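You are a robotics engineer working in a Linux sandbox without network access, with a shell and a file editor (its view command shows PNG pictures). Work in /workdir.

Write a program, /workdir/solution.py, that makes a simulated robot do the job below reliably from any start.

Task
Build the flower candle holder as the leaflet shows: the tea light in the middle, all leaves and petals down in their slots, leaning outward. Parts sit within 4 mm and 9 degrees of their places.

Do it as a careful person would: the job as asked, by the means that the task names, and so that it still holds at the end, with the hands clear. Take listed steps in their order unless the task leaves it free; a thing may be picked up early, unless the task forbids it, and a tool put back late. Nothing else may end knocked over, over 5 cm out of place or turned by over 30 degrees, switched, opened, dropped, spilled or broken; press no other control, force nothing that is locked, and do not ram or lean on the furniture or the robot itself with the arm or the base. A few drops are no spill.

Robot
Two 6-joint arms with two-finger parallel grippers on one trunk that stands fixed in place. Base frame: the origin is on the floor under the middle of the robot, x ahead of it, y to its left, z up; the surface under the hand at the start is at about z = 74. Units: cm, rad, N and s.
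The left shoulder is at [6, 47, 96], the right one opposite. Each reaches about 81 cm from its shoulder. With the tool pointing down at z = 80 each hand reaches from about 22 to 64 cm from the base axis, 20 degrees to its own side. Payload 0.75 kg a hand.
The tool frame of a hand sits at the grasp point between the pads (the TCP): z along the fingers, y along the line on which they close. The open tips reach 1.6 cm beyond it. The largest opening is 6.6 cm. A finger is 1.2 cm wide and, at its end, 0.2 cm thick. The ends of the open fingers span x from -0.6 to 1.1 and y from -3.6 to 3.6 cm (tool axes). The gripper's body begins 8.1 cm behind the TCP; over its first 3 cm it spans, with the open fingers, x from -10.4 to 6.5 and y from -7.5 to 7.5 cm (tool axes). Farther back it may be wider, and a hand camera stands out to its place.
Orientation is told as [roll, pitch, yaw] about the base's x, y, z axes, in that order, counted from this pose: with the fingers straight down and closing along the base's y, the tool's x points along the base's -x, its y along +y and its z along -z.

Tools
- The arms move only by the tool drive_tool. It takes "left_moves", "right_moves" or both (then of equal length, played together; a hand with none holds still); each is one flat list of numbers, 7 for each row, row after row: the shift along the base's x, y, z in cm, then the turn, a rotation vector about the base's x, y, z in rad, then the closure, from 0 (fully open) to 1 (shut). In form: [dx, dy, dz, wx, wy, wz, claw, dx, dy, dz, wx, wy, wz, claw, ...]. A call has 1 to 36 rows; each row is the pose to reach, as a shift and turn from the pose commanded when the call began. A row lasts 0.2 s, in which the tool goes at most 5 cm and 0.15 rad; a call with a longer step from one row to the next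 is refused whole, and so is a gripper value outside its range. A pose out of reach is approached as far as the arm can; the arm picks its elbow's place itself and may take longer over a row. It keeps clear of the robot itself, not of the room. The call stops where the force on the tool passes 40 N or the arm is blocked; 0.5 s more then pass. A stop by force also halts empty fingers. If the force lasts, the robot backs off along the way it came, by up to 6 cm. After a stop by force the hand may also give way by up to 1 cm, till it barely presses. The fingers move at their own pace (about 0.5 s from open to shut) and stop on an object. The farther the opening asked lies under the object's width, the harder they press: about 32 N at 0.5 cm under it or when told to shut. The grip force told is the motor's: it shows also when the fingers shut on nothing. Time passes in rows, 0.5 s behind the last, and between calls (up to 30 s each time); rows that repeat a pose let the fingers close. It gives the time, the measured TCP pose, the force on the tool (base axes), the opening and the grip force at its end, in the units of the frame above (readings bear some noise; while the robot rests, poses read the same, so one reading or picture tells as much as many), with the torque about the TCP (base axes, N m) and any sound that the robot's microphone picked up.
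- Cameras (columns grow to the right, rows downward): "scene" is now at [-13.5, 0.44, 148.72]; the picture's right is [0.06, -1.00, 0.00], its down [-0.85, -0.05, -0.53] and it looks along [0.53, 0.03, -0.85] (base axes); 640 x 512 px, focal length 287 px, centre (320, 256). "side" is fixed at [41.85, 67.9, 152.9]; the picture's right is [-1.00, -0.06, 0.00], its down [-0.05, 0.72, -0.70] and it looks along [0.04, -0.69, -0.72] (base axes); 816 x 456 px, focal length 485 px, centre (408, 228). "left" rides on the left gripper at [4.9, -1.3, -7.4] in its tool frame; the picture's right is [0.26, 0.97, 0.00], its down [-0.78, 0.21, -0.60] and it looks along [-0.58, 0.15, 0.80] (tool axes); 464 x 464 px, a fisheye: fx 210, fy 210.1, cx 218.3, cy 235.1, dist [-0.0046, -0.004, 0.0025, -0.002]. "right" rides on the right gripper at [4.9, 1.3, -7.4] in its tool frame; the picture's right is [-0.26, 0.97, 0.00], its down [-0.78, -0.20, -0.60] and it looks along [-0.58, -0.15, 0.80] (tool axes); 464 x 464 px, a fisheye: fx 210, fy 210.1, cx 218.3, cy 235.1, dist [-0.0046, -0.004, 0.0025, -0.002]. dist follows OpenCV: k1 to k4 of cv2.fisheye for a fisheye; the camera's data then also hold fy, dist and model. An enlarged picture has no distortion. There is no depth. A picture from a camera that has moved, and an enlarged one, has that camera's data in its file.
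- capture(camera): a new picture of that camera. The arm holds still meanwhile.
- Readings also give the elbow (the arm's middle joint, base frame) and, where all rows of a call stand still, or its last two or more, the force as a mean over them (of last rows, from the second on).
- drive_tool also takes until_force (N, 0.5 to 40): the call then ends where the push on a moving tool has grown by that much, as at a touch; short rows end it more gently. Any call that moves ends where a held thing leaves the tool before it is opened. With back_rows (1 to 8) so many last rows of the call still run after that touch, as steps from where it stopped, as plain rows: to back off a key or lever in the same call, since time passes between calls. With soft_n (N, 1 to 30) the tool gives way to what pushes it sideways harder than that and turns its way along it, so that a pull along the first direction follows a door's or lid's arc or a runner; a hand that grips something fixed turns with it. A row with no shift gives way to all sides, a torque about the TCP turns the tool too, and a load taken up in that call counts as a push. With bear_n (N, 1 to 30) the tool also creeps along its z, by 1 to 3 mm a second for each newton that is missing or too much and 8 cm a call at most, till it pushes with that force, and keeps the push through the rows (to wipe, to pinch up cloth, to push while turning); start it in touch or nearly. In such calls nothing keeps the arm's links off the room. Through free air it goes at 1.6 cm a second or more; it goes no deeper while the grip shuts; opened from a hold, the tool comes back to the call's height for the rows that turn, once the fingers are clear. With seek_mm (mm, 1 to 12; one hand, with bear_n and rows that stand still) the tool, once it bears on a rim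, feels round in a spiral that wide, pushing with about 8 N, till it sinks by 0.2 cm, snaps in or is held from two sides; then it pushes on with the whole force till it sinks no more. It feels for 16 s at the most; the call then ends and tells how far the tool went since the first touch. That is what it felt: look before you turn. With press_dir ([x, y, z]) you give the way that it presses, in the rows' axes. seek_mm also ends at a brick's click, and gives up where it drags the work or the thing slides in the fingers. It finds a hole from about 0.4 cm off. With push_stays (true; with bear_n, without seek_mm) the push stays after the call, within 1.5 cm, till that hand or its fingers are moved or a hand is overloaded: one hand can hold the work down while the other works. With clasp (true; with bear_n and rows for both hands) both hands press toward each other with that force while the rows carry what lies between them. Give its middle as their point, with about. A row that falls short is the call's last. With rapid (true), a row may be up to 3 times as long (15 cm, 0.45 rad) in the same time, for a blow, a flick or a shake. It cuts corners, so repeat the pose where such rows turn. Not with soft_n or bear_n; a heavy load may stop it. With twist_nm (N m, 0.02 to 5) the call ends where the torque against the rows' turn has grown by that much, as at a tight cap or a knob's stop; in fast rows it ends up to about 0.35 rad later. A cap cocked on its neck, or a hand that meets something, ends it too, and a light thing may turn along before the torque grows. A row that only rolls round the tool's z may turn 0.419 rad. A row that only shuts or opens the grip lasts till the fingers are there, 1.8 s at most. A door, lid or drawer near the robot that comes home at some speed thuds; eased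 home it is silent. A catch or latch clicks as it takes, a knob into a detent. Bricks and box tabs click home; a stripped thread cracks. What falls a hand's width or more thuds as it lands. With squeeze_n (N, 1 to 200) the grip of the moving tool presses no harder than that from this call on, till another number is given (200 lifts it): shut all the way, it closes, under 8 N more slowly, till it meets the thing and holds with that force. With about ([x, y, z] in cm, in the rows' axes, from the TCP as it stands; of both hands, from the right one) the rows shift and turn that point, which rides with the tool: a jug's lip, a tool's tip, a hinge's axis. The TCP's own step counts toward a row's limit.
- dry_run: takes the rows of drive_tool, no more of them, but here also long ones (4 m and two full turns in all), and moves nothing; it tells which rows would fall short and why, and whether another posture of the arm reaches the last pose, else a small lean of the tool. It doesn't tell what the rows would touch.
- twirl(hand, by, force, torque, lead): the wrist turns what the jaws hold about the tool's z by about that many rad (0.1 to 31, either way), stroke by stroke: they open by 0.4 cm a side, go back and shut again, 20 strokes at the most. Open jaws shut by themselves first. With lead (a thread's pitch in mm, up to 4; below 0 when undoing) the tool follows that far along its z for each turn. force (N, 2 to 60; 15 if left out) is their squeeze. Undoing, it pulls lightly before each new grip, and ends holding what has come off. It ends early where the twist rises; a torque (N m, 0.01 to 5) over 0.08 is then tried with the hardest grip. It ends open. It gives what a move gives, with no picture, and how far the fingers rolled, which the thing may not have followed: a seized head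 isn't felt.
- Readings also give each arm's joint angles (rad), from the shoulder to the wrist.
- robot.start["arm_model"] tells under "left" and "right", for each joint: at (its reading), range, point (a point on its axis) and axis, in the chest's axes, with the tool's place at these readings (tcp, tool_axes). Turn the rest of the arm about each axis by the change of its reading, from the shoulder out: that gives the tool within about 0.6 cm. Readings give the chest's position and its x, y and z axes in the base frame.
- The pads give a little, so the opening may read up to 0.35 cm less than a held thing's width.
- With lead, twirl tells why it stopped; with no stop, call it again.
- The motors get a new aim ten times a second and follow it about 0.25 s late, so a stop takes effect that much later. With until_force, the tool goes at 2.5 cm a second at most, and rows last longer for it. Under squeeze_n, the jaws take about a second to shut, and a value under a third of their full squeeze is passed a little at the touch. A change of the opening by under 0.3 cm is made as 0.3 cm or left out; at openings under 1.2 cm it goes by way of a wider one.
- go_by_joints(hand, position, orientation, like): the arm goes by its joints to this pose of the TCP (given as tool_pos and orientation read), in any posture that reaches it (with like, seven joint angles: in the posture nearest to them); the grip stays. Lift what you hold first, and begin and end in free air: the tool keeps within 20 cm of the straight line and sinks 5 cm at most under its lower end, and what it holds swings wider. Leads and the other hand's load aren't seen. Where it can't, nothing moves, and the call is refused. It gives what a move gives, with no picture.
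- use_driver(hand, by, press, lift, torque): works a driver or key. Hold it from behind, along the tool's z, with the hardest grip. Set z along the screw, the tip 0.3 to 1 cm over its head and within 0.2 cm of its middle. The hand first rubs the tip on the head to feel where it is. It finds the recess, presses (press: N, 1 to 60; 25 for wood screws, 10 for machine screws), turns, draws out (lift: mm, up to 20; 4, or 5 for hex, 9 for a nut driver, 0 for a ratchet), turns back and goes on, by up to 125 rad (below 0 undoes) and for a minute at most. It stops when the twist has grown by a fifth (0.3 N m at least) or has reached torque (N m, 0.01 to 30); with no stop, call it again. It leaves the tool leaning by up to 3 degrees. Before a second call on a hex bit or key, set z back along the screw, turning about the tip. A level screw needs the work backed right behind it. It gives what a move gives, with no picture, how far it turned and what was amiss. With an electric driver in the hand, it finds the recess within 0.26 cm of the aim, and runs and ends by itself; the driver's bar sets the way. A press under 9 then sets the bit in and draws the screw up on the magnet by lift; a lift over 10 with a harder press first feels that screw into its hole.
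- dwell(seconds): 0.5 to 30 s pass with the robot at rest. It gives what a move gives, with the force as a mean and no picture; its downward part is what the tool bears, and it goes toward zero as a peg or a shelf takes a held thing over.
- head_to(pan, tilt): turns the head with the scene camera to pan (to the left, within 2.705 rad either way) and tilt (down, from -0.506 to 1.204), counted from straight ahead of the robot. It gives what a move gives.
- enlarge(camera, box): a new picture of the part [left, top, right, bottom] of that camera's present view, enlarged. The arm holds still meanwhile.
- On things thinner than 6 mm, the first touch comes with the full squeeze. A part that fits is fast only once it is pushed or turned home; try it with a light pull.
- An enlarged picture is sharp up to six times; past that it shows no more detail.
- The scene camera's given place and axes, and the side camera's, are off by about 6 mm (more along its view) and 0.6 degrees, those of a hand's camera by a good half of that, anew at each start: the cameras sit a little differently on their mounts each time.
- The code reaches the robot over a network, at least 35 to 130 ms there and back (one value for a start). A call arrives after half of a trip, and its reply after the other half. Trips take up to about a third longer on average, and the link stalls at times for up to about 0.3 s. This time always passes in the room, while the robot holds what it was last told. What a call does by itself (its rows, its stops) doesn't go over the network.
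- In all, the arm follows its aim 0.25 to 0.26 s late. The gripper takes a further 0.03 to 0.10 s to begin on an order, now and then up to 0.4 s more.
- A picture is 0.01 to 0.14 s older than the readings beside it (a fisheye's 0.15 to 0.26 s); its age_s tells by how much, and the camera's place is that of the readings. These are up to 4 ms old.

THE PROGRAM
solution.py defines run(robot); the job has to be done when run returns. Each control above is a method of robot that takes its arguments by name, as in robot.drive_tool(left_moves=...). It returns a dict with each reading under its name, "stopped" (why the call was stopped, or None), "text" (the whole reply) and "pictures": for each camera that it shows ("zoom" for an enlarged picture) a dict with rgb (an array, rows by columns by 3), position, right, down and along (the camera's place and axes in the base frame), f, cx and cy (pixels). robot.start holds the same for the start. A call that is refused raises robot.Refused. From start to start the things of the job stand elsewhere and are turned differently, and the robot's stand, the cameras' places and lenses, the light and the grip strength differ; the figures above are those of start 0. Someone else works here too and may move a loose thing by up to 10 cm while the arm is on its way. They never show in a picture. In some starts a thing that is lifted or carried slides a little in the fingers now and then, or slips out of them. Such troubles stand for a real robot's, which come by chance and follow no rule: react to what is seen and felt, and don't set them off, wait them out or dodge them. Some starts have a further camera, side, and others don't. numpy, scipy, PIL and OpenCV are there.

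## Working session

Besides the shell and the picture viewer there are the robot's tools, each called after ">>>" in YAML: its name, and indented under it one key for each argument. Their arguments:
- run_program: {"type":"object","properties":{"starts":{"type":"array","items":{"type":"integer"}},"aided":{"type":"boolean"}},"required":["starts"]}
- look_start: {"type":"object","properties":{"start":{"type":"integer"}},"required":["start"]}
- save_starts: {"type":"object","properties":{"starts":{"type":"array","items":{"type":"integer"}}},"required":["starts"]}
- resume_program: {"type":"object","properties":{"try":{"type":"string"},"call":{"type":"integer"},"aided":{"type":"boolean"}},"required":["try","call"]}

Start 0 reads:
clock: 0.0
left_tool_pos: [31.01, 17.13, 108.57]
left_orientation: [0.009, 0.007, 0.0]
left_force: [-0.5, -0.2, -0.1]
left_torque: [-0.02, -0.01, 0.04]
left_width: 6.6
left_finger_force: 0.0
left_joint angles: [0.873, 0.115, 0.0, 1.34, 0.002, 1.696, 0.873]
left_elbow: [12.01, 39.79, 125.1]
right_tool_pos: [27.93, -7.9, 106.14]
right_orientation: [-0.01, 0.005, 0.002]
right_force: [-1.2, -0.5, 0.3]
right_torque: [0.06, 0.0, 0.0]
right_width: 6.6
right_finger_force: 0.1
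right_joint angles: [1.059, 0.328, 0.0, 1.122, 0.0, 1.705, 1.058]
right_elbow: [13.51, -33.69, 122.49]
chest position: [0.01, 0.01, 96.01]
chest axes: [[1.0, 0.0004, 0.0], [-0.0004, 1.0, 0.0], [0.0, 0.0, 1.0]]
head pan, tilt: [0.063, 1.011]
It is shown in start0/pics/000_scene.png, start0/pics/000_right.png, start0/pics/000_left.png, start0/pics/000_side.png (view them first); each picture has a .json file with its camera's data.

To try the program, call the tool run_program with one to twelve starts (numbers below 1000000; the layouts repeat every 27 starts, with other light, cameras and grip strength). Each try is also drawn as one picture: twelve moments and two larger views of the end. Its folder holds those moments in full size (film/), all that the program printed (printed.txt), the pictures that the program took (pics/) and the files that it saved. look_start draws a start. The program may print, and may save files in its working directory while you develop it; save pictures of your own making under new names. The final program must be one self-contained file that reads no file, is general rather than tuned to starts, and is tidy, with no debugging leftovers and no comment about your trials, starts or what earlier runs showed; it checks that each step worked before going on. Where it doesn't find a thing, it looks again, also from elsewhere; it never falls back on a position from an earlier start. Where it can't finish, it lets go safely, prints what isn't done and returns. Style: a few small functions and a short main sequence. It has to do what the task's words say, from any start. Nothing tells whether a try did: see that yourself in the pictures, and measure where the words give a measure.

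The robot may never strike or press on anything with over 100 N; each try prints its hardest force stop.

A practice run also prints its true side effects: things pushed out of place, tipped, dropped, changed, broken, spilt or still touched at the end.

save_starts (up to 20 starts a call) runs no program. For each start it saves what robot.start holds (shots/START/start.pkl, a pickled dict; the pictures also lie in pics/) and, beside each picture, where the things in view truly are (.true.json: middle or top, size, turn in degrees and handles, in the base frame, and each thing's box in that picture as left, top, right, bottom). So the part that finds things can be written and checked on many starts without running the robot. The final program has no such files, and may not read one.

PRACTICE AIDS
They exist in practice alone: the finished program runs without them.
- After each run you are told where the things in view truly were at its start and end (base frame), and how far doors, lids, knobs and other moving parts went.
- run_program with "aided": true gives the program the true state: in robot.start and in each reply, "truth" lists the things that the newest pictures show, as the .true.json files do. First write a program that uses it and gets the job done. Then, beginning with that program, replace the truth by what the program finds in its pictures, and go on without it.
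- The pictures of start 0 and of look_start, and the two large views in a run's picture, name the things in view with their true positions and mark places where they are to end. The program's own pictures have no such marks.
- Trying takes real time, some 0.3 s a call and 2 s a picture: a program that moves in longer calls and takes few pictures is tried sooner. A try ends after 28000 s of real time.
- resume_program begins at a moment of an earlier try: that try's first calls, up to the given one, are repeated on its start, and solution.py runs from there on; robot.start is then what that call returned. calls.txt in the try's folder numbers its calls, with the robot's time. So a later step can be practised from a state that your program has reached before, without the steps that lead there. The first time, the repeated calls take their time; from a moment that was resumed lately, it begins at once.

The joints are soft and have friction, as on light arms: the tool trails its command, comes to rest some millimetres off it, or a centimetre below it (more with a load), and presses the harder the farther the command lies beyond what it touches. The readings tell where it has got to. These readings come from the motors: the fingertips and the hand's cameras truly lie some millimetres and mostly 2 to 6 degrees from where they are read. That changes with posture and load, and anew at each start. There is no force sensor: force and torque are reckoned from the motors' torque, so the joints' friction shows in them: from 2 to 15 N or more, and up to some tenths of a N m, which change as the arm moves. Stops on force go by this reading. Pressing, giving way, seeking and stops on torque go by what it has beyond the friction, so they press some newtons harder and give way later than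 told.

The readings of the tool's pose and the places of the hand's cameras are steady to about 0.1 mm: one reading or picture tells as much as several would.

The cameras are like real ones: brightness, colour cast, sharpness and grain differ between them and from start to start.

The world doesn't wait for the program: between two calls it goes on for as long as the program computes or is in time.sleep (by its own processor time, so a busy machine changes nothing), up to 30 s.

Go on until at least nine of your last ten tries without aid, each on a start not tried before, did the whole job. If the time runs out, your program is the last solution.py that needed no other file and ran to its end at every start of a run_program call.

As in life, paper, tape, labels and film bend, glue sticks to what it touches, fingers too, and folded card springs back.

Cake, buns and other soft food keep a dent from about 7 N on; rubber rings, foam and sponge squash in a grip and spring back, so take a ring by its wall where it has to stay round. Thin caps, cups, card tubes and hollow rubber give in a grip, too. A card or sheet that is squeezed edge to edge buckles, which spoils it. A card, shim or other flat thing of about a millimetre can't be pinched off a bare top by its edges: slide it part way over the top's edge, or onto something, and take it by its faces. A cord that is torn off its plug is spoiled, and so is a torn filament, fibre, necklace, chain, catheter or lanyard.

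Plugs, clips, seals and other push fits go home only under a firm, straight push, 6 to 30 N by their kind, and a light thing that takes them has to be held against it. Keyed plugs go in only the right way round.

```bash
cd /workdir; ls -laR . | head -50; cat start0/pics/*.json; nproc; python3 -c "import sys,cv2,scipy,numpy;print(sys.version,cv2.__version__,scipy.__version__,numpy.__version__)"
```

```text
.:
total 16
drwxr-xr-x  4 agent agent 4096 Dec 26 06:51 .
drwxr-xr-x 22 root  root  4096 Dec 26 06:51 ..
drwxr-xr-x  2 agent agent 4096 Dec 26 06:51 pics
drwxr-xr-x  3 agent agent 4096 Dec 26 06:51 start0

./pics:
total 8
drwxr-xr-x 2 agent agent 4096 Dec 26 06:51 .
drwxr-xr-x 4 agent agent 4096 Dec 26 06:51 ..

./start0:
total 12
drwxr-xr-x 3 agent agent 4096 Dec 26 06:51 .
drwxr-xr-x 4 agent agent 4096 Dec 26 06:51 ..
drwxr-xr-x 2 agent agent 4096 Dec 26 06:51 pics

./start0/pics:
total 1368
drwxr-xr-x 2 agent agent   4096 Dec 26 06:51 .
drwxr-xr-x 3 agent agent   4096 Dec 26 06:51 ..
-rw-r--r-- 1 agent agent    272 Jan  1  1970 000_left.json
-rw-r--r-- 1 agent agent 255191 Jan  1  1970 000_left.png
-rw-r--r-- 1 agent agent    273 Jan  1  1970 000_right.json
-rw-r--r-- 1 agent agent 238054 Jan  1  1970 000_right.png
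-rw-r--r-- 1 agent agent    193 Jan  1  1970 000_scene.json
-rw-r--r-- 1 agent agent 391135 Jan  1  1970 000_scene.png
-rw-r--r-- 1 agent agent    192 Jan  1  1970 000_side.json
-rw-r--r-- 1 agent agent 479868 Jan  1  1970 000_side.png
{"position": [26.28, 15.77, 116.04], "right": [-0.2566, 0.9664, 0.0108], "down": [0.7803, 0.2006, 0.5924], "along": [0.5704, 0.1604, -0.8056], "f": 210.0, "cx": 218.3, "cy": 235.1, "fy": 210.1, "dist": [-0.0046, -0.004, 0.0025, -0.002], "model": "fisheye", "age_s": 0.193}{"position": [23.11, -6.55, 113.6], "right": [0.2529, 0.9674, -0.0113], "down": [0.7799, -0.1969, 0.5941], "along": [0.5725, -0.1591, -0.8043], "f": 210.0, "cx": 218.3, "cy": 235.1, "fy": 210.1, "dist": [-0.0046, -0.004, 0.0025, -0.002], "model": "fisheye", "age_s": 0.224}{"position": [-13.5, 0.44, 148.72], "right": [0.0627, -0.998, 0.0], "down": [-0.8451, -0.0531, -0.5319], "along": [0.5309, 0.0334, -0.8468], "f": 287.0, "cx": 320.0, "cy": 256.0, "age_s": 0.05}{"position": [41.85, 67.9, 152.9], "right": [-0.998, -0.0633, 0.0], "down": [-0.0454, 0.7165, -0.6961], "along": [0.044, -0.6947, -0.7179], "f": 485.4, "cx": 408.0, "cy": 228.0, "age_s": 0.04}2
3.13.15 (main, Aug  5 2026, 12:25:43) [GCC 15.3.0] 4.12.0 1.16.1 2.3.5
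```

View /workdir/start0/pics/000_scene.png

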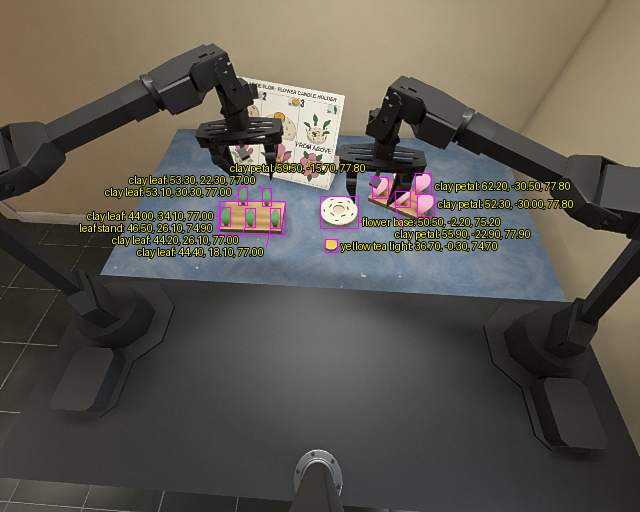

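View /workdir/start0/pics/000_side.png

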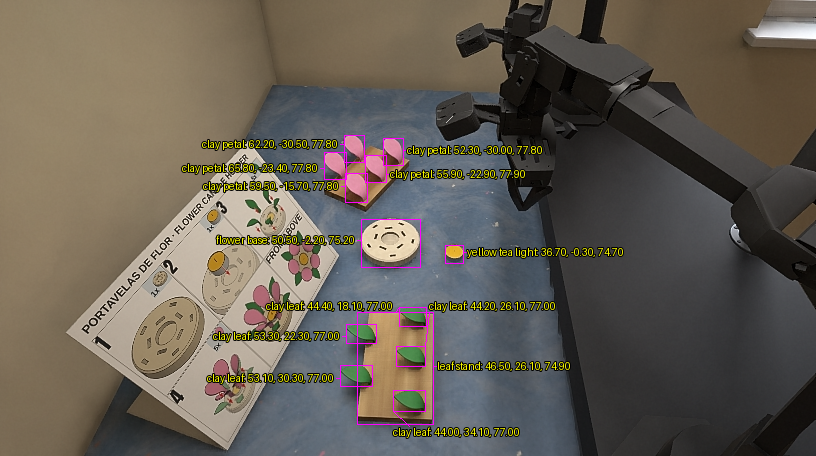

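View /workdir/start0/pics/000_left.png

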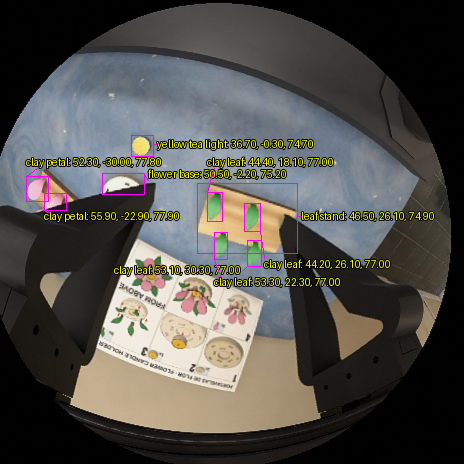

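View /workdir/start0/pics/000_right.png

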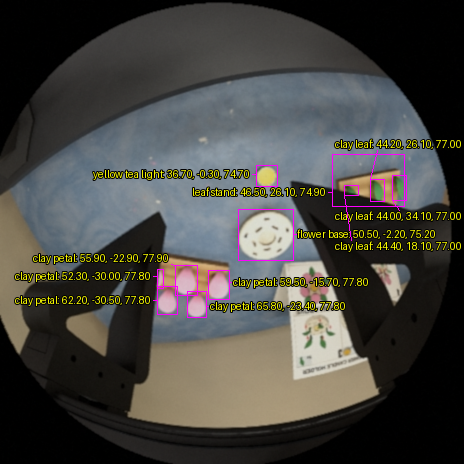

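>>> save_starts:
  starts: [0,1,2,3,4,5,6,7,8,9,10,11,12,13]

```text
shots/0: start.pkl, pics/000_scene.true.json, pics/000_right.true.json, pics/000_left.true.json, pics/000_side.true.json
shots/1: start.pkl, pics/000_scene.true.json, pics/000_right.true.json, pics/000_left.true.json, pics/000_side.true.json
shots/2: start.pkl, pics/000_scene.true.json, pics/000_right.true.json, pics/000_left.true.json, pics/000_side.true.json
shots/3: start.pkl, pics/000_scene.true.json, pics/000_right.true.json, pics/000_left.true.json, pics/000_side.true.json
shots/4: start.pkl, pics/000_scene.true.json, pics/000_right.true.json, pics/000_left.true.json, pics/000_side.true.json
shots/5: start.pkl, pics/000_scene.true.json, pics/000_right.true.json, pics/000_left.true.json, pics/000_side.true.json
shots/6: start.pkl, pics/000_scene.true.json, pics/000_right.true.json, pics/000_left.true.json, pics/000_side.true.json
shots/7: start.pkl, pics/000_scene.true.json, pics/000_right.true.json, pics/000_left.true.json, pics/000_side.true.json
shots/8: start.pkl, pics/000_scene.true.json, pics/000_right.true.json, pics/000_left.true.json, pics/000_side.true.json
shots/9: start.pkl, pics/000_scene.true.json, pics/000_right.true.json, pics/000_left.true.json, pics/000_side.true.json
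shots/10: start.pkl, pics/000_scene.true.json, pics/000_right.true.json, pics/000_left.true.json, pics/000_side.true.json
shots/11: start.pkl, pics/000_scene.true.json, pics/000_right.true.json, pics/000_left.true.json, pics/000_side.true.json
shots/12: start.pkl, pics/000_scene.true.json, pics/000_right.true.json, pics/000_left.true.json, pics/000_side.true.json
shots/13: start.pkl, pics/000_scene.true.json, pics/000_right.true.json, pics/000_left.true.json, pics/000_side.true.json
```

>>> look_start:
  start: 1

```text
clock: 0.0
left_tool_pos: [36.98, 19.55, 102.74]
left_orientation: [0.009, 0.007, 0.0]
left_force: [1.7, -0.4, -0.5]
left_torque: [-0.01, -0.03, 0.0]
left_width: 6.6
left_finger_force: 0.2
left_joint angles: [0.726, 0.195, 0.0, 1.428, 0.0, 1.531, 0.724]
left_elbow: [14.7, 39.31, 124.29]
right_tool_pos: [27.02, -10.51, 106.23]
right_orientation: [-0.01, 0.007, 0.0]
right_force: [0.3, 0.5, -0.7]
right_torque: [-0.02, 0.01, -0.02]
right_width: 6.6
right_finger_force: 0.2
right_joint angles: [1.047, 0.223, 0.0, 1.272, 0.002, 1.658, 1.045]
right_elbow: [12.19, -36.2, 123.9]
chest position: [0.0, 0.01, 96.0]
chest axes: [[1.0, 0.0, 0.0], [0.0, 1.0, 0.0], [0.0, 0.0, 1.0]]
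head pan, tilt: [-0.101, 0.7]
pictures: runs/002_start1/pics/000_scene.png, runs/002_start1/pics/000_right.png, runs/002_start1/pics/000_left.png, runs/002_start1/pics/000_side.png
```

```bash
cd /workdir; cat shots/0/pics/000_side.true.json; echo; ls shots/0/pics; python3 -c "
import pickle
s=pickle.load(open('shots/0/start.pkl','rb'))
for k,v in s.items():
    if k=='pictures':
        for c,p in v.items(): print(c,{a:(b if a!='rgb' else b.shape) for a,b in p.items()})
    else: print(k,repr(v))
"
```

```text
{"time_s": 0.0, "things": [{"name": "flower base", "centre": [50.5, -2.2, 75.2], "size": [12.6, 12.6, 2.4], "yaw": -96.0, "tilt": 0, "foot_top_z": [74.0, 76.4], "box": [361, 219, 420, 267]}, {"name": "yellow tea light", "centre": [36.7, -0.3, 74.7], "size": [3.8, 3.8, 1.5], "yaw": -90.0, "tilt": 0, "foot_top_z": [74.0, 75.5], "box": [445, 245, 463, 263]}, {"name": "clay leaf", "centre": [44.0, 34.1, 77.0], "size": [3.0, 4.8, 5.2], "yaw": -89.0, "tilt": 3, "foot_top_z": [74.3, 79.7], "box": [393, 390, 425, 411]}, {"name": "clay leaf", "centre": [44.2, 26.1, 77.0], "size": [3.0, 4.8, 5.2], "yaw": -89.0, "tilt": 3, "foot_top_z": [74.3, 79.7], "box": [396, 346, 425, 366]}, {"name": "clay leaf", "centre": [44.4, 18.1, 77.0], "size": [3.0, 4.8, 5.2], "yaw": -89.0, "tilt": 3, "foot_top_z": [74.3, 79.7], "box": [399, 307, 426, 326]}, {"name": "clay leaf", "centre": [53.1, 30.3, 77.0], "size": [3.0, 4.8, 5.2], "yaw": -89.0, "tilt": 3, "foot_top_z": [74.3, 79.7], "box": [340, 365, 372, 386]}, {"name": "clay leaf", "centre": [53.3, 22.3, 77.0], "size": [3.0, 4.8, 5.2], "yaw": -89.0, "tilt": 3, "foot_top_z": [74.3, 79.7], "box": [346, 324, 376, 343]}, {"name": "clay petal", "centre": [59.5, -15.7, 77.8], "size": [5.0, 4.5, 6.9], "yaw": -117.0, "tilt": 3, "foot_top_z": [74.3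, 81.4], "box": [345, 173, 367, 202]}, {"name": "clay petal", "centre": [55.9, -22.9, 77.9], "size": [5.0, 4.5, 6.9], "yaw": -117.0, "tilt": 3, "foot_top_z": [74.3, 81.4], "box": [365, 155, 386, 182]}, {"name": "clay petal", "centre": [52.3, -30.0, 77.8], "size": [5.0, 4.5, 6.9], "yaw": -117.0, "tilt": 3, "foot_top_z": [74.3, 81.4], "box": [383, 138, 403, 165]}, {"name": "clay petal", "centre": [65.8, -23.4, 77.8], "size": [5.0, 4.5, 6.9], "yaw": -117.0, "tilt": 3, "foot_top_z": [74.3, 81.4], "box": [324, 152, 346, 179]}, {"name": "clay petal", "centre": [62.2, -30.5, 77.8], "size": [5.0, 4.5, 6.9], "yaw": -117.0, "tilt": 3, "foot_top_z": [74.3, 81.4], "box": [344, 135, 364, 162]}, {"name": "leaf stand", "centre": [46.5, 26.1, 74.9], "size": [20.0, 12.0, 1.8], "yaw": -89.0, "tilt": 0, "foot_top_z": [74.0, 75.8], "box": [357, 312, 433, 424]}]}
000_left.json
000_left.png
000_left.true.json
000_right.json
000_right.png
000_right.true.json
000_scene.json
000_scene.png
000_scene.true.json
000_side.json
000_side.png
000_side.true.json
stopped None
text 'clock: 0.0\nleft_tool_pos: [31.01, 17.13, 108.57]\nleft_orientation: [0.009, 0.007, 0.0]\nleft_force: [-0.5, -0.2, -0.1]\nleft_torque: [-0.02, -0.01, 0.04]\nleft_width: 6.6\nleft_finger_force: 0.0\nleft_joint angles: [0.873, 0.115, 0.0, 1.34, 0.002, 1.696, 0.873]\nleft_elbow: [12.01, 39.79, 125.1]\nright_tool_pos: [27.93, -7.9, 106.14]\nright_orientation: [-0.01, 0.005, 0.002]\nright_force: [-1.2, -0.5, 0.3]\nright_torque: [0.06, 0.0, 0.0]\nright_width: 6.6\nright_finger_force: 0.1\nright_joint angles: [1.059, 0.328, 0.0, 1.122, 0.0, 1.705, 1.058]\nright_elbow: [13.51, -33.69, 122.49]\nchest position: [0.01, 0.01, 96.01]\nchest axes: [[1.0, 0.0004, 0.0], [-0.0004, 1.0, 0.0], [0.0, 0.0, 1.0]]\nhead pan, tilt: [0.063, 1.011]'
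clock 0.0
left_tool_pos [31.01, 17.13, 108.57]
left_orientation [0.009, 0.007, 0.0]
left_force [-0.5, -0.2, -0.1]
left_torque [-0.02, -0.01, 0.04]
left_width 6.6
left_finger_force 0.0
left_joint angles [0.873, 0.115, 0.0, 1.34, 0.002, 1.696, 0.873]
left_elbow [12.01, 39.79, 125.1]
right_tool_pos [27.93, -7.9, 106.14]
right_orientation [-0.01, 0.005, 0.002]
right_force [-1.2, -0.5, 0.3]
right_torque [0.06, 0.0, 0.0]
right_width 6.6
right_finger_force 0.1
right_joint angles [1.059, 0.328, 0.0, 1.122, 0.0, 1.705, 1.058]
right_elbow [13.51, -33.69, 122.49]
chest position [0.01, 0.01, 96.01]
chest axes [[1.0, 0.0004, 0.0], [-0.0004, 1.0, 0.0], [0.0, 0.0, 1.0]]
head pan, tilt [0.063, 1.011]
scene {'position': array([-13.5 ,   0.44, 148.72]), 'right': array([ 0.0627, -0.998 ,  0.    ]), 'down': array([-0.8451, -0.0531, -0.5319]), 'along': array([ 0.5309,  0.0334, -0.8468]), 'f': 287.0, 'cx': 320.0, 'cy': 256.0, 'age_s': 0.05, 'rgb': (512, 640, 3)}
right {'position': array([ 23.11,  -6.55, 113.6 ]), 'right': array([ 0.2529,  0.9674, -0.0113]), 'down': array([ 0.7799, -0.1969,  0.5941]), 'along': array([ 0.5725, -0.1591, -0.8043]), 'f': 210.0, 'cx': 218.3, 'cy': 235.1, 'fy': 210.1, 'dist': array([-0.0046, -0.004 ,  0.0025, -0.002 ]), 'model': 'fisheye', 'age_s': 0.224, 'rgb': (464, 464, 3)}
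left {'position': array([ 26.28,  15.77, 116.04]), 'right': array([-0.2566,  0.9664,  0.0108]), 'down': array([0.7803, 0.2006, 0.5924]), 'along': array([ 0.5704,  0.1604, -0.8056]), 'f': 210.0, 'cx': 218.3, 'cy': 235.1, 'fy': 210.1, 'dist': array([-0.0046, -0.004 ,  0.0025, -0.002 ]), 'model': 'fisheye', 'age_s': 0.193, 'rgb': (464, 464, 3)}
side {'position': array([ 41.85,  67.9 , 152.9 ]), 'right': array([-0.998 , -0.0633,  0.    ]), 'down': array([-0.0454,  0.7165, -0.6961]), 'along': array([ 0.044 , -0.6947, -0.7179]), 'f': 485.4, 'cx': 408.0, 'cy': 228.0, 'age_s': 0.04, 'rgb': (456, 816, 3)}
arm_model {'left': {'at': [0.87336, 0.11572, 0.00017, 1.34024, 0.00105, 1.69716, 0.87214], 'range': [[-3.05433, 3.05433], [-1.81514, 1.22173], [0.0, 0.0], [0.03491, 3.10669], [-3.05433, 3.05433], [-1.8326, 2.19911], [-3.05433, 3.05433]], 'point': [[6.0, 47.0, -4.8], [6.0, 47.0, 0.0], [6.0, 47.0, 0.0], [12.02, 39.81, 29.11], [24.78, 24.58, 31.4], [31.16, 16.97, 32.55], [31.08, 17.05, 22.07]], 'axis': [[0.0, 0.0, -1.0], [0.7665, 0.6423, 0.0], [0.0, 0.0, 0.0], [0.7665, 0.6423, 0.0], [-0.638, 0.7614, -0.1145], [0.7666, 0.6422, -0.0011], [0.0082, -0.0081, 0.9999]], 'slides': [False, False, False, False, False, False, False], 'tcp': [31.01, 17.13, 12.57], 'tool_axes': [[-1.0, 0.0006, 0.0074], [0.0007, 1.0, 0.0081], [-0.0074, 0.0081, -0.9999]]}, 'right': {'at': [1.05994, 0.32742, 0.0, 1.12207, 0.0, 1.70466, 1.05715], 'range': [[-3.05433, 3.05433], [-1.81514, 1.22173], [0.0, 0.0], [0.03491, 3.10669], [-3.05433, 3.05433], [-1.8326, 2.19911], [-3.05433, 3.05433]], 'point': [[6.0, -47.0, -4.81], [6.0, -47.0, 0.0], [6.0, -47.0, 0.0], [13.47, -33.67, 26.49], [23.18, -16.35, 28.91], [28.03, -7.69, 30.12], [27.97, -7.81, 19.65]], 'axis': [[0.0, 0.0, 1.0], [-0.8723, 0.489, 0.0], [0.0, 0.0, 0.0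], [-0.8723, 0.489, 0.0], [0.4854, 0.8659, 0.1211], [-0.8723, 0.489, 0.0], [-0.0061, -0.0109, -0.9999]], 'slides': [False, False, False, False, False, False, False], 'tcp': [27.92, -7.91, 10.15], 'tool_axes': [[-1.0, -0.0019, 0.0053], [-0.002, 0.9999, -0.0109], [-0.0053, -0.0109, -0.9999]]}}
```

View /workdir/runs/002_start1/pics/000_side.png

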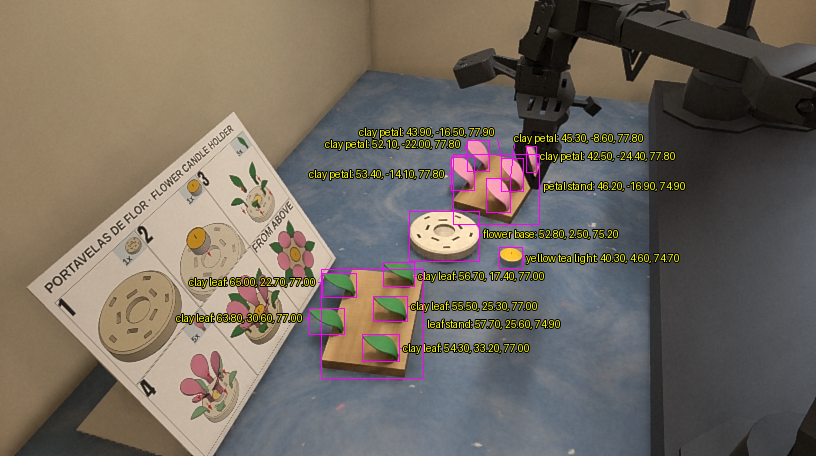

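View /workdir/runs/002_start1/pics/000_scene.png

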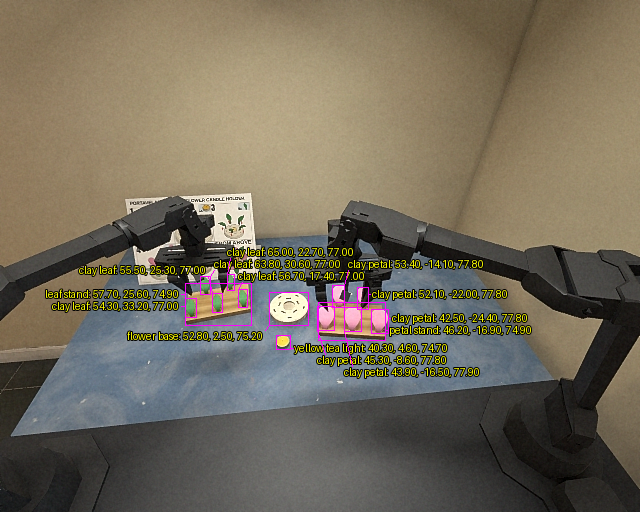

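>>> save_starts:
  starts: [14,15,16,17,18,19,20,21,22,23,24,25,26]

```text
shots/14: start.pkl, pics/000_scene.true.json, pics/000_right.true.json, pics/000_left.true.json, pics/000_side.true.json
shots/15: start.pkl, pics/000_scene.true.json, pics/000_right.true.json, pics/000_left.true.json, pics/000_side.true.json
shots/16: start.pkl, pics/000_scene.true.json, pics/000_right.true.json, pics/000_left.true.json, pics/000_side.true.json
shots/17: start.pkl, pics/000_scene.true.json, pics/000_right.true.json, pics/000_left.true.json, pics/000_side.true.json
shots/18: start.pkl, pics/000_scene.true.json, pics/000_right.true.json, pics/000_left.true.json, pics/000_side.true.json
shots/19: start.pkl, pics/000_scene.true.json, pics/000_right.true.json, pics/000_left.true.json, pics/000_side.true.json
shots/20: start.pkl, pics/000_scene.true.json, pics/000_right.true.json, pics/000_left.true.json, pics/000_side.true.json
shots/21: start.pkl, pics/000_scene.true.json, pics/000_right.true.json, pics/000_left.true.json, pics/000_side.true.json
shots/22: start.pkl, pics/000_scene.true.json, pics/000_right.true.json, pics/000_left.true.json, pics/000_side.true.json
shots/23: start.pkl, pics/000_scene.true.json, pics/000_right.true.json, pics/000_left.true.json, pics/000_side.true.json
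shots/24: start.pkl, pics/000_scene.true.json, pics/000_right.true.json, pics/000_left.true.json, pics/000_side.true.json
shots/25: start.pkl, pics/000_scene.true.json, pics/000_right.true.json, pics/000_left.true.json, pics/000_side.true.json
shots/26: start.pkl, pics/000_scene.true.json, pics/000_right.true.json, pics/000_left.true.json, pics/000_side.true.json
```

```bash
cd /workdir; mkdir -p dev; cat > dev/layouts.py <<'E'
import json,glob,pickle,os
for s in range(27):
    th={}
    for f in glob.glob(f'shots/{s}/pics/*.true.json'):
        for t in json.load(open(f))['things']:
            th[(t['name'],tuple(t['centre']))]=t
    st=pickle.load(open(f'shots/{s}/start.pkl','rb'))
    print(s,list(st['pictures']), st['left_tool_pos'],st['right_tool_pos'],st['head pan, tilt'])
    for (n,c),t in sorted(th.items()):
        if 'clay' not in n: print('    ',n,c,t['size'],t['yaw'])
    for n in('clay leaf','clay petal'):
        L=[t for (m,c),t in sorted(th.items()) if m==n]
        if L: print('    ',n,[t['centre'][:2] for t in L],L[0]['yaw'],L[0]['size'],L[0]['foot_top_z'])
E
python3 dev/layouts.py
cat > solution.py <<'E'
def run(robot):
    r=robot.enlarge(camera='side',box=[20,110,340,456])
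    r=robot.enlarge(camera='side',box=[120,160,340,360])
    r=robot.enlarge(camera='side',box=[400,195,490,275])
    r=robot.enlarge(camera='side',box=[440,130,560,230])
    r=robot.enlarge(camera='side',box=[300,255,430,385])
    print(r['text']); print({k:v for k,v in r['pictures']['zoom'].items() if k!='rgb'}, r['pictures']['zoom']['rgb'].shape)
    r=robot.enlarge(camera='left',box=[130,130,330,330])
    print(r['text']); print({k:v for k,v in r['pictures']['zoom'].items() if k!='rgb'}, r['pictures']['zoom']['rgb'].shape)
    r=robot.enlarge(camera='right',box=[130,130,330,330])
    r=robot.capture(camera='right')
    print(r['text'], r.keys())
    r=robot.drive_tool(left_moves=[0,0,1,0,0,0,0])
    print(r['text'], r.keys(), r['pictures'].keys())
    print(dir(robot))
E
```

```text
0 ['scene', 'right', 'left', 'side'] [31.01, 17.13, 108.57] [27.93, -7.9, 106.14] [0.063, 1.011]
     flower base (50.5, -2.2, 75.2) [12.6, 12.6, 2.4] -96.0
     leaf stand (46.5, 26.1, 74.9) [20.0, 12.0, 1.8] -89.0
     yellow tea light (36.7, -0.3, 74.7) [3.8, 3.8, 1.5] -90.0
     clay leaf [[44.0, 34.1], [44.2, 26.1], [44.4, 18.1], [53.1, 30.3], [53.3, 22.3]] -89.0 [3.0, 4.8, 5.2] [74.3, 79.7]
     clay petal [[52.3, -30.0], [55.9, -22.9], [59.5, -15.7], [62.2, -30.5], [65.8, -23.4]] -117.0 [5.0, 4.5, 6.9] [74.3, 81.4]
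1 ['scene', 'right', 'left', 'side'] [36.98, 19.55, 102.74] [27.02, -10.51, 106.23] [-0.101, 0.7]
     flower base (52.8, 2.5, 75.2) [12.6, 12.6, 2.4] -89.0
     leaf stand (57.7, 25.6, 74.9) [20.0, 12.0, 1.8] -81.0
     petal stand (46.2, -16.9, 74.9) [20.0, 12.0, 1.8] -100.0
     yellow tea light (40.3, 4.6, 74.7) [3.8, 3.8, 1.5] -90.0
     clay leaf [[54.3, 33.2], [55.5, 25.3], [56.7, 17.4], [63.8, 30.6], [65.0, 22.7]] -81.0 [3.0, 4.8, 5.2] [74.3, 79.7]
     clay petal [[42.5, -24.4], [43.9, -16.5], [45.3, -8.6], [52.1, -22.0], [53.4, -14.1]] -100.0 [5.0, 4.5, 6.9] [74.3, 81.4]
2 ['scene', 'right', 'left', 'side'] [35.8, 21.66, 102.86] [27.47, -9.32, 105.62] [-0.106, 0.941]
     flower base (48.2, -3.1, 75.2) [12.6, 12.6, 2.4] -61.0
     leaf stand (47.7, 28.2, 74.9) [20.0, 12.0, 1.8] -98.0
     petal stand (50.3, -25.5, 74.9) [20.0, 12.0, 1.8] -80.0
     yellow tea light (51.2, 13.3, 74.7) [3.8, 3.8, 1.5] -68.0
     clay leaf [[44.4, 20.6], [45.5, 28.5], [46.7, 36.4], [53.9, 23.3], [55.0, 31.2]] -98.0 [3.0, 4.8, 5.2] [74.3, 79.7]
     clay petal [[46.6, -18.0], [47.9, -25.9], [49.3, -33.8], [56.1, -20.4], [57.5, -28.3]] -80.0 [5.0, 4.5, 6.9] [74.3, 81.4]
3 ['scene', 'right', 'left', 'side'] [31.36, 16.48, 106.59] [33.89, -10.02, 98.74] [0.134, 1.028]
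     flower base (48.8, -1.0, 75.2) [12.6, 12.6, 2.4] -85.0
     leaf stand (50.2, 32.7, 74.9) [20.0, 12.0, 1.8] -118.0
     petal stand (58.5, -21.9, 74.9) [20.0, 12.0, 1.8] -127.0
     yellow tea light (38.7, 14.0, 74.7) [3.8, 3.8, 1.5] -107.0
     clay leaf [[44.4, 26.7], [48.2, 33.8], [52.0, 40.8], [54.2, 26.0], [58.0, 33.0]] -118.0 [3.0, 4.8, 5.2] [74.3, 79.7]
     clay petal [[51.7, -26.8], [56.6, -20.5], [61.3, -29.1], [61.5, -14.1], [66.2, -22.8]] -127.0 [5.0, 4.5, 6.9] [74.3, 81.4]
4 ['scene', 'right', 'left', 'side'] [32.52, 14.1, 102.65] [34.12, -9.47, 102.5] [-0.019, 0.707]
     flower base (54.3, -2.0, 75.2) [12.6, 12.6, 2.4] -95.0
     leaf stand (41.1, 26.9, 74.9) [20.0, 12.0, 1.8] -79.0
     petal stand (52.5, -26.0, 74.9) [20.0, 12.0, 1.8] -87.0
     yellow tea light (44.5, 9.7, 74.7) [3.8, 3.8, 1.5] -121.0
     clay leaf [[37.5, 34.4], [38.9, 26.5], [40.4, 18.7], [47.0, 32.1], [48.5, 24.3]] -79.0 [3.0, 4.8, 5.2] [74.3, 79.7]
     clay petal [[49.8, -18.1], [50.2, -26.1], [50.5, -34.1], [59.0, -21.7], [59.3, -29.7]] -87.0 [5.0, 4.5, 6.9] [74.3, 81.4]
5 ['scene', 'right', 'left', 'side'] [31.23, 16.76, 104.91] [27.79, -8.08, 108.56] [0.133, 0.668]
     flower base (48.9, -2.0, 75.2) [12.6, 12.6, 2.4] -107.0
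     leaf stand (53.2, 31.7, 74.9) [20.0, 12.0, 1.8] -115.0
     yellow tea light (44.7, 15.7, 74.7) [3.8, 3.8, 1.5] -120.0
     clay leaf [[47.8, 25.4], [51.2, 32.6], [54.5, 39.9], [57.7, 25.2], [61.0, 32.5]] -115.0 [3.0, 4.8, 5.2] [74.3, 79.7]
     clay petal [[54.2, -25.6], [58.9, -32.1], [63.6, -38.6], [63.9, -23.6], [68.5, -30.1]] -54.0 [5.0, 4.5, 6.9] [74.3, 81.4]
6 ['scene', 'right', 'left', 'side'] [41.84, 24.81, 101.5] [26.7, -63.56, 99.04] [0.059, 0.82]
     flower base (46.9, 0.6, 75.2) [12.6, 12.6, 2.4] -102.0
     leaf stand (48.6, 28.5, 74.9) [20.0, 12.0, 1.8] -104.0
     leaflet (78.5, 23.2, 87.3) [42.0, 19.3, 26.5] -97.0
     yellow tea light (47.4, 13.0, 74.7) [3.8, 3.8, 1.5] -81.0
     clay leaf [[44.5, 21.2], [46.4, 29.0], [48.3, 36.8], [54.2, 23.0], [56.1, 30.8]] -104.0 [3.0, 4.8, 5.2] [74.3, 79.7]
     clay petal [[55.2, -35.7], [55.2, -27.7], [55.3, -19.7], [64.2, -31.8], [64.3, -23.8]] -90.0 [5.0, 4.5, 6.9] [74.3, 81.4]
7 ['scene', 'right', 'left', 'side'] [35.91, 21.48, 104.84] [33.29, -12.04, 102.12] [-0.044, 0.958]
     flower base (51.7, 0.3, 75.2) [12.6, 12.6, 2.4] -75.0
     leaf stand (52.0, 27.8, 74.9) [20.0, 12.0, 1.8] -108.0
     petal stand (47.8, -21.9, 74.9) [20.0, 12.0, 1.8] -53.0
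     yellow tea light (33.8, 7.4, 74.7) [3.8, 3.8, 1.5] -91.0
     clay leaf [[47.4, 20.8], [49.9, 28.5], [52.3, 36.1], [57.2, 21.9], [59.6, 29.5]] -108.0 [3.0, 4.8, 5.2] [74.3, 79.7]
     clay petal [[41.1, -17.0], [45.9, -23.4], [50.6, -14.7], [50.8, -29.7], [55.5, -21.0]] -53.0 [5.0, 4.5, 6.9] [74.3, 81.4]
8 ['scene', 'right', 'left', 'side'] [37.67, 24.44, 98.25] [32.71, -13.58, 103.51] [0.175, 0.944]
     flower base (46.7, 0.4, 75.2) [12.6, 12.6, 2.4] -74.0
     leaf stand (47.0, 28.4, 74.9) [20.0, 12.0, 1.8] -96.0
     leaflet (79.9, 18.0, 87.3) [42.0, 19.3, 26.5] -85.0
     petal stand (53.5, -25.4, 74.9) [20.0, 12.0, 1.8] -80.0
     yellow tea light (43.7, 12.3, 74.7) [3.8, 3.8, 1.5] -91.0
     clay leaf [[44.0, 20.7], [44.8, 28.7], [45.6, 36.6], [53.4, 23.8], [54.2, 31.7]] -96.0 [3.0, 4.8, 5.2] [74.3, 79.7]
     clay petal [[49.8, -17.9], [51.1, -25.8], [52.5, -33.7], [59.3, -20.3], [60.7, -28.2]] -80.0 [5.0, 4.5, 6.9] [74.3, 81.4]
9 ['scene', 'right', 'left', 'side'] [37.22, 19.04, 102.42] [26.65, -63.79, 103.12] [0.136, 0.766]
     flower base (50.1, -2.8, 75.2) [12.6, 12.6, 2.4] -73.0
     leaf stand (42.2, 29.5, 74.9) [20.0, 12.0, 1.8] -84.0
     yellow tea light (52.0, 9.3, 74.7) [3.8, 3.8, 1.5] -111.0
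     clay leaf [[39.1, 37.2], [40.0, 29.3], [40.9, 21.3], [48.5, 34.3], [49.4, 26.3]] -84.0 [3.0, 4.8, 5.2] [74.3, 79.7]
     clay petal [[54.6, -34.2], [58.5, -27.2], [62.3, -20.2], [64.4, -35.0], [68.3, -28.1]] -119.0 [5.0, 4.5, 6.9] [74.3, 81.4]
10 ['scene', 'right', 'left', 'side'] [32.12, 14.99, 105.58] [32.91, -13.01, 102.49] [0.04, 0.955]
     flower base (47.2, -1.7, 75.2) [12.6, 12.6, 2.4] -55.0
     leaf stand (45.8, 30.3, 74.9) [20.0, 12.0, 1.8] -116.0
     petal stand (40.5, -30.0, 74.9) [20.0, 12.0, 1.8] -53.0
     yellow tea light (46.3, 13.7, 74.7) [3.8, 3.8, 1.5] -117.0
     clay leaf [[40.3, 24.0], [43.8, 31.2], [47.3, 38.4], [50.2, 23.7], [53.7, 30.9]] -116.0 [3.0, 4.8, 5.2] [74.3, 79.7]
     clay petal [[33.8, -25.1], [38.6, -31.4], [43.4, -22.8], [43.5, -37.8], [48.2, -29.2]] -53.0 [5.0, 4.5, 6.9] [74.3, 81.4]
11 ['scene', 'right', 'left', 'side'] [35.5, 22.18, 98.97] [32.86, -13.26, 102.2] [0.169, 0.857]
     flower base (49.1, 0.1, 75.2) [12.6, 12.6, 2.4] -84.0
     leaf stand (43.1, 27.0, 74.9) [20.0, 12.0, 1.8] -100.0
     leaflet (69.1, 18.1, 87.3) [42.0, 19.3, 26.5] -95.0
     petal stand (57.1, -26.3, 74.9) [20.0, 12.0, 1.8] -60.0
     yellow tea light (43.3, 11.4, 74.7) [3.8, 3.8, 1.5] -96.0
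     clay leaf [[39.5, 19.5], [40.9, 27.3], [42.3, 35.2], [49.1, 21.9], [50.5, 29.7]] -100.0 [3.0, 4.8, 5.2] [74.3, 79.7]
     clay petal [[51.0, -20.6], [55.0, -27.5], [59.1, -34.4], [60.8, -19.5], [64.8, -26.4]] -60.0 [5.0, 4.5, 6.9] [74.3, 81.4]
12 ['scene', 'right', 'left', 'side'] [36.88, 19.81, 100.92] [34.1, -9.41, 102.07] [-0.023, 0.73]
     flower base (46.5, -0.3, 75.2) [12.6, 12.6, 2.4] -69.0
     leaf stand (49.9, 29.2, 74.9) [20.0, 12.0, 1.8] -89.0
     leaflet (75.5, 32.4, 87.3) [42.0, 19.3, 26.5] -81.0
     petal stand (57.3, -24.8, 74.9) [20.0, 12.0, 1.8] -64.0
     yellow tea light (45.8, 14.1, 74.7) [3.8, 3.8, 1.5] -63.0
     clay leaf [[47.5, 37.1], [47.7, 29.1], [47.9, 21.1], [56.6, 33.3], [56.8, 25.3]] -89.0 [3.0, 4.8, 5.2] [74.3, 79.7]
     clay petal [[51.6, -18.7], [55.2, -25.9], [58.7, -33.0], [61.4, -18.3], [65.0, -25.4]] -64.0 [5.0, 4.5, 6.9] [74.3, 81.4]
13 ['scene', 'right', 'left', 'side'] [36.13, 21.19, 106.1] [34.07, -9.73, 103.07] [0.202, 0.901]
     flower base (47.2, 0.4, 75.2) [12.6, 12.6, 2.4] -110.0
     leaf stand (47.9, 30.0, 74.9) [20.0, 12.0, 1.8] -106.0
     petal stand (48.2, -27.1, 74.9) [20.0, 12.0, 1.8] -56.0
     yellow tea light (32.7, -0.3, 74.7) [3.8, 3.8, 1.5] -81.0
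     clay leaf [[43.6, 22.9], [45.7, 30.6], [47.9, 38.3], [53.3, 24.3], [55.5, 32.0]] -106.0 [3.0, 4.8, 5.2] [74.3, 79.7]
     clay petal [[41.8, -21.8], [46.2, -28.4], [50.7, -35.0], [51.5, -20.1], [55.9, -26.7]] -56.0 [5.0, 4.5, 6.9] [74.3, 81.4]
14 ['scene', 'right', 'left', 'side'] [30.53, 18.06, 106.89] [33.47, -11.48, 102.42] [-0.084, 1.018]
     flower base (54.1, -0.1, 75.2) [12.6, 12.6, 2.4] -80.0
     leaf stand (39.9, 29.5, 74.9) [20.0, 12.0, 1.8] -118.0
     petal stand (36.9, -18.4, 74.9) [20.0, 12.0, 1.8] -104.0
     yellow tea light (36.5, 6.2, 74.7) [3.8, 3.8, 1.5] -53.0
     clay leaf [[34.1, 23.5], [37.9, 30.6], [41.7, 37.6], [43.9, 22.8], [47.7, 29.8]] -118.0 [3.0, 4.8, 5.2] [74.3, 79.7]
     clay petal [[32.6, -25.6], [34.6, -17.8], [36.6, -10.0], [42.4, -23.9], [44.3, -16.1]] -104.0 [5.0, 4.5, 6.9] [74.3, 81.4]
15 ['scene', 'right', 'left', 'side'] [32.12, 15.02, 103.29] [33.38, -11.71, 102.21] [0.101, 0.906]
     flower base (52.2, -4.8, 75.2) [12.6, 12.6, 2.4] -56.0
     leaf stand (53.5, 27.3, 74.9) [20.0, 12.0, 1.8] -94.0
     petal stand (55.2, -27.3, 74.9) [20.0, 12.0, 1.8] -64.0
     yellow tea light (51.3, 9.5, 74.7) [3.8, 3.8, 1.5] -76.0
     clay leaf [[50.8, 19.5], [51.3, 27.4], [51.8, 35.4], [60.0, 22.9], [60.6, 30.8]] -94.0 [3.0, 4.8, 5.2] [74.3, 79.7]
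     clay petal [[49.6, -21.2], [53.1, -28.4], [56.6, -35.5], [59.4, -20.8], [62.9, -28.0]] -64.0 [5.0, 4.5, 6.9] [74.3, 81.4]
16 ['scene', 'right', 'left', 'side'] [40.31, 25.69, 98.3] [33.45, -11.5, 100.95] [-0.091, 0.761]
     flower base (54.9, -0.8, 75.2) [12.6, 12.6, 2.4] -87.0
     leaf stand (45.2, 31.7, 74.9) [20.0, 12.0, 1.8] -125.0
     leaflet (76.7, 27.4, 87.3) [42.0, 19.3, 26.5] -90.0
     petal stand (45.7, -23.8, 74.9) [20.0, 12.0, 1.8] -87.0
     yellow tea light (37.1, 10.9, 74.7) [3.8, 3.8, 1.5] -79.0
     clay leaf [[38.7, 26.4], [43.4, 33.0], [48.0, 39.5], [48.4, 24.5], [53.0, 31.1]] -125.0 [3.0, 4.8, 5.2] [74.3, 79.7]
     clay petal [[43.0, -15.9], [43.3, -23.9], [43.7, -31.9], [52.1, -19.5], [52.5, -27.5]] -87.0 [5.0, 4.5, 6.9] [74.3, 81.4]
17 ['scene', 'right', 'left', 'side'] [44.51, 29.96, 101.75] [32.89, -13.05, 100.9] [-0.084, 0.955]
     flower base (53.2, 2.0, 75.2) [12.6, 12.6, 2.4] -94.0
     leaf stand (39.1, 28.3, 74.9) [20.0, 12.0, 1.8] -95.0
     leaflet (66.9, 41.9, 87.3) [42.0, 19.3, 26.5] -106.0
     petal stand (44.5, -24.7, 74.9) [20.0, 12.0, 1.8] -129.0
     yellow tea light (39.7, 10.3, 74.7) [3.8, 3.8, 1.5] -90.0
     clay leaf [[36.1, 20.6], [36.8, 28.5], [37.6, 36.5], [45.4, 23.7], [46.2, 31.7]] -95.0 [3.0, 4.8, 5.2] [74.3, 79.7]
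     clay petal [[37.6, -29.5], [42.7, -23.3], [47.1, -32.0], [47.7, -17.1], [52.2, -25.8]] -129.0 [5.0, 4.5, 6.9] [74.3, 81.4]
18 ['scene', 'right', 'left', 'side'] [39.32, 21.44, 99.63] [33.51, -11.43, 99.68] [0.0, 0.654]
     flower base (52.3, -3.6, 75.2) [12.6, 12.6, 2.4] -80.0
     leaf stand (52.6, 30.2, 74.9) [20.0, 12.0, 1.8] -114.0
     leaflet (79.4, 24.7, 87.3) [42.0, 19.3, 26.5] -96.0
     petal stand (41.6, -25.8, 74.9) [20.0, 12.0, 1.8] -105.0
     yellow tea light (49.3, 13.3, 74.7) [3.8, 3.8, 1.5] -105.0
     clay leaf [[47.2, 23.9], [50.5, 31.2], [53.8, 38.4], [57.1, 23.8], [60.4, 31.1]] -114.0 [3.0, 4.8, 5.2] [74.3, 79.7]
     clay petal [[37.3, -32.9], [39.4, -25.2], [41.4, -17.4], [47.0, -31.3], [49.1, -23.6]] -105.0 [5.0, 4.5, 6.9] [74.3, 81.4]
19 ['scene', 'right', 'left', 'side'] [35.37, 22.31, 106.4] [34.25, -8.85, 100.39] [0.045, 0.965]
     flower base (47.5, -2.7, 75.2) [12.6, 12.6, 2.4] -109.0
     leaf stand (54.9, 31.3, 74.9) [20.0, 12.0, 1.8] -104.0
     petal stand (44.9, -26.7, 74.9) [20.0, 12.0, 1.8] -98.0
     yellow tea light (33.2, 0.3, 74.7) [3.8, 3.8, 1.5] -79.0
     clay leaf [[50.8, 24.1], [52.7, 31.8], [54.7, 39.6], [60.5, 25.7], [62.4, 33.5]] -104.0 [3.0, 4.8, 5.2] [74.3, 79.7]
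     clay petal [[41.4, -34.2], [42.5, -26.3], [43.7, -18.4], [50.9, -31.5], [52.0, -23.6]] -98.0 [5.0, 4.5, 6.9] [74.3, 81.4]
20 ['scene', 'right', 'left', 'side'] [38.05, 17.37, 98.36] [33.72, -10.79, 103.21] [-0.042, 0.754]
     flower base (46.3, -0.6, 75.2) [12.6, 12.6, 2.4] -70.0
     leaf stand (54.3, 29.2, 74.9) [20.0, 12.0, 1.8] -91.0
     leaflet (76.7, 20.8, 87.3) [42.0, 19.3, 26.5] -87.0
     petal stand (52.7, -26.0, 74.9) [20.0, 12.0, 1.8] -97.0
     yellow tea light (43.6, 18.0, 74.7) [3.8, 3.8, 1.5] -120.0
     clay leaf [[52.0, 21.3], [52.1, 29.3], [52.2, 37.3], [61.0, 25.1], [61.2, 33.1]] -91.0 [3.0, 4.8, 5.2] [74.3, 79.7]
     clay petal [[49.5, -33.7], [50.4, -25.8], [51.3, -17.8], [58.9, -30.8], [59.8, -22.8]] -97.0 [5.0, 4.5, 6.9] [74.3, 81.4]
21 ['scene', 'right', 'left', 'side'] [32.39, 14.47, 102.23] [32.54, -14.01, 101.8] [-0.075, 0.738]
     flower base (46.8, -1.6, 75.2) [12.6, 12.6, 2.4] -110.0
     leaf stand (51.1, 31.0, 74.9) [20.0, 12.0, 1.8] -108.0
     petal stand (44.1, -31.7, 74.9) [20.0, 12.0, 1.8] -55.0
     yellow tea light (46.2, 11.1, 74.7) [3.8, 3.8, 1.5] -105.0
     clay leaf [[46.5, 24.1], [49.0, 31.7], [51.4, 39.3], [56.3, 25.1], [58.8, 32.7]] -108.0 [3.0, 4.8, 5.2] [74.3, 79.7]
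     clay petal [[37.6, -26.5], [42.2, -33.1], [46.8, -39.6], [47.2, -24.6], [51.8, -31.2]] -55.0 [5.0, 4.5, 6.9] [74.3, 81.4]
22 ['scene', 'right', 'left', 'side'] [27.24, 9.92, 106.88] [26.28, -64.31, 104.53] [-0.049, 0.885]
     flower base (50.5, -3.5, 75.2) [12.6, 12.6, 2.4] -72.0
     leaf stand (41.4, 27.9, 74.9) [20.0, 12.0, 1.8] -109.0
     yellow tea light (33.6, 0.7, 74.7) [3.8, 3.8, 1.5] -83.0
     clay leaf [[36.7, 21.0], [39.3, 28.6], [41.9, 36.2], [46.5, 21.9], [49.1, 29.5]] -109.0 [3.0, 4.8, 5.2] [74.3, 79.7]
     clay petal [[53.7, -19.4], [57.8, -26.3], [61.9, -33.1], [63.4, -18.2], [67.5, -25.1]] -59.0 [5.0, 4.5, 6.9] [74.3, 81.4]
23 ['scene', 'right', 'left', 'side'] [37.65, 18.17, 101.17] [26.99, -63.47, 106.07] [0.068, 0.902]
     flower base (53.2, -0.1, 75.2) [12.6, 12.6, 2.4] -43.0
     leaf stand (40.6, 28.5, 74.9) [20.0, 12.0, 1.8] -67.0
     yellow tea light (36.1, -0.9, 74.7) [3.8, 3.8, 1.5] -97.0
     clay leaf [[35.3, 34.9], [38.5, 27.6], [41.7, 20.2], [45.2, 34.8], [48.4, 27.5]] -67.0 [3.0, 4.8, 5.2] [74.3, 79.7]
     clay petal [[50.7, -18.5], [51.0, -26.5], [51.3, -34.5], [59.8, -22.2], [60.1, -30.2]] -88.0 [5.0, 4.5, 6.9] [74.3, 81.4]
24 ['scene', 'right', 'left', 'side'] [39.23, 24.75, 105.5] [34.39, -8.64, 103.54] [0.182, 0.871]
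     flower base (48.3, -0.7, 75.2) [12.6, 12.6, 2.4] -113.0
     leaf stand (43.2, 30.3, 74.9) [20.0, 12.0, 1.8] -50.0
     leaflet (75.0, 36.4, 87.3) [42.0, 19.3, 26.5] -109.0
     yellow tea light (32.4, 4.6, 74.7) [3.8, 3.8, 1.5] -92.0
     clay leaf [[36.4, 35.1], [41.5, 28.9], [45.9, 37.7], [46.6, 22.8], [51.0, 31.6]] -50.0 [3.0, 4.8, 5.2] [74.3, 79.7]
     clay petal [[59.4, -34.6], [61.5, -26.9], [63.5, -19.1], [69.2, -33.0], [71.2, -25.3]] -105.0 [5.0, 4.5, 6.9] [74.3, 81.4]
25 ['scene', 'right', 'left', 'side'] [31.26, 16.77, 107.83] [27.24, -9.81, 106.39] [-0.058, 0.759]
     flower base (51.6, 1.5, 75.2) [12.6, 12.6, 2.4] -97.0
     leaf stand (56.6, 28.6, 74.9) [20.0, 12.0, 1.8] -106.0
     yellow tea light (36.5, 6.9, 74.7) [3.8, 3.8, 1.5] -103.0
     clay leaf [[52.3, 21.5], [54.5, 29.2], [56.7, 36.9], [62.1, 22.9], [64.2, 30.6]] -106.0 [3.0, 4.8, 5.2] [74.3, 79.7]
     clay petal [[53.6, -18.6], [56.3, -26.1], [59.1, -33.6], [63.4, -19.3], [66.2, -26.8]] -70.0 [5.0, 4.5, 6.9] [74.3, 81.4]
26 ['scene', 'right', 'left', 'side'] [31.89, 15.53, 105.34] [26.59, -11.55, 107.29] [-0.077, 1.007]
     flower base (48.9, 0.5, 75.2) [12.6, 12.6, 2.4] -117.0
     leaf stand (58.0, 29.1, 74.9) [20.0, 12.0, 1.8] -89.0
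     petal stand (51.1, -21.8, 74.9) [20.0, 12.0, 1.8] -67.0
     yellow tea light (38.2, 14.8, 74.7) [3.8, 3.8, 1.5] -98.0
     clay leaf [[55.7, 37.1], [55.8, 29.1], [55.9, 21.1], [64.7, 33.2], [64.8, 25.2]] -89.0 [3.0, 4.8, 5.2] [74.3, 79.7]
     clay petal [[45.7, -15.4], [48.9, -22.7], [52.1, -30.1], [55.6, -15.5], [58.7, -22.8]] -67.0 [5.0, 4.5, 6.9] [74.3, 81.4]
```

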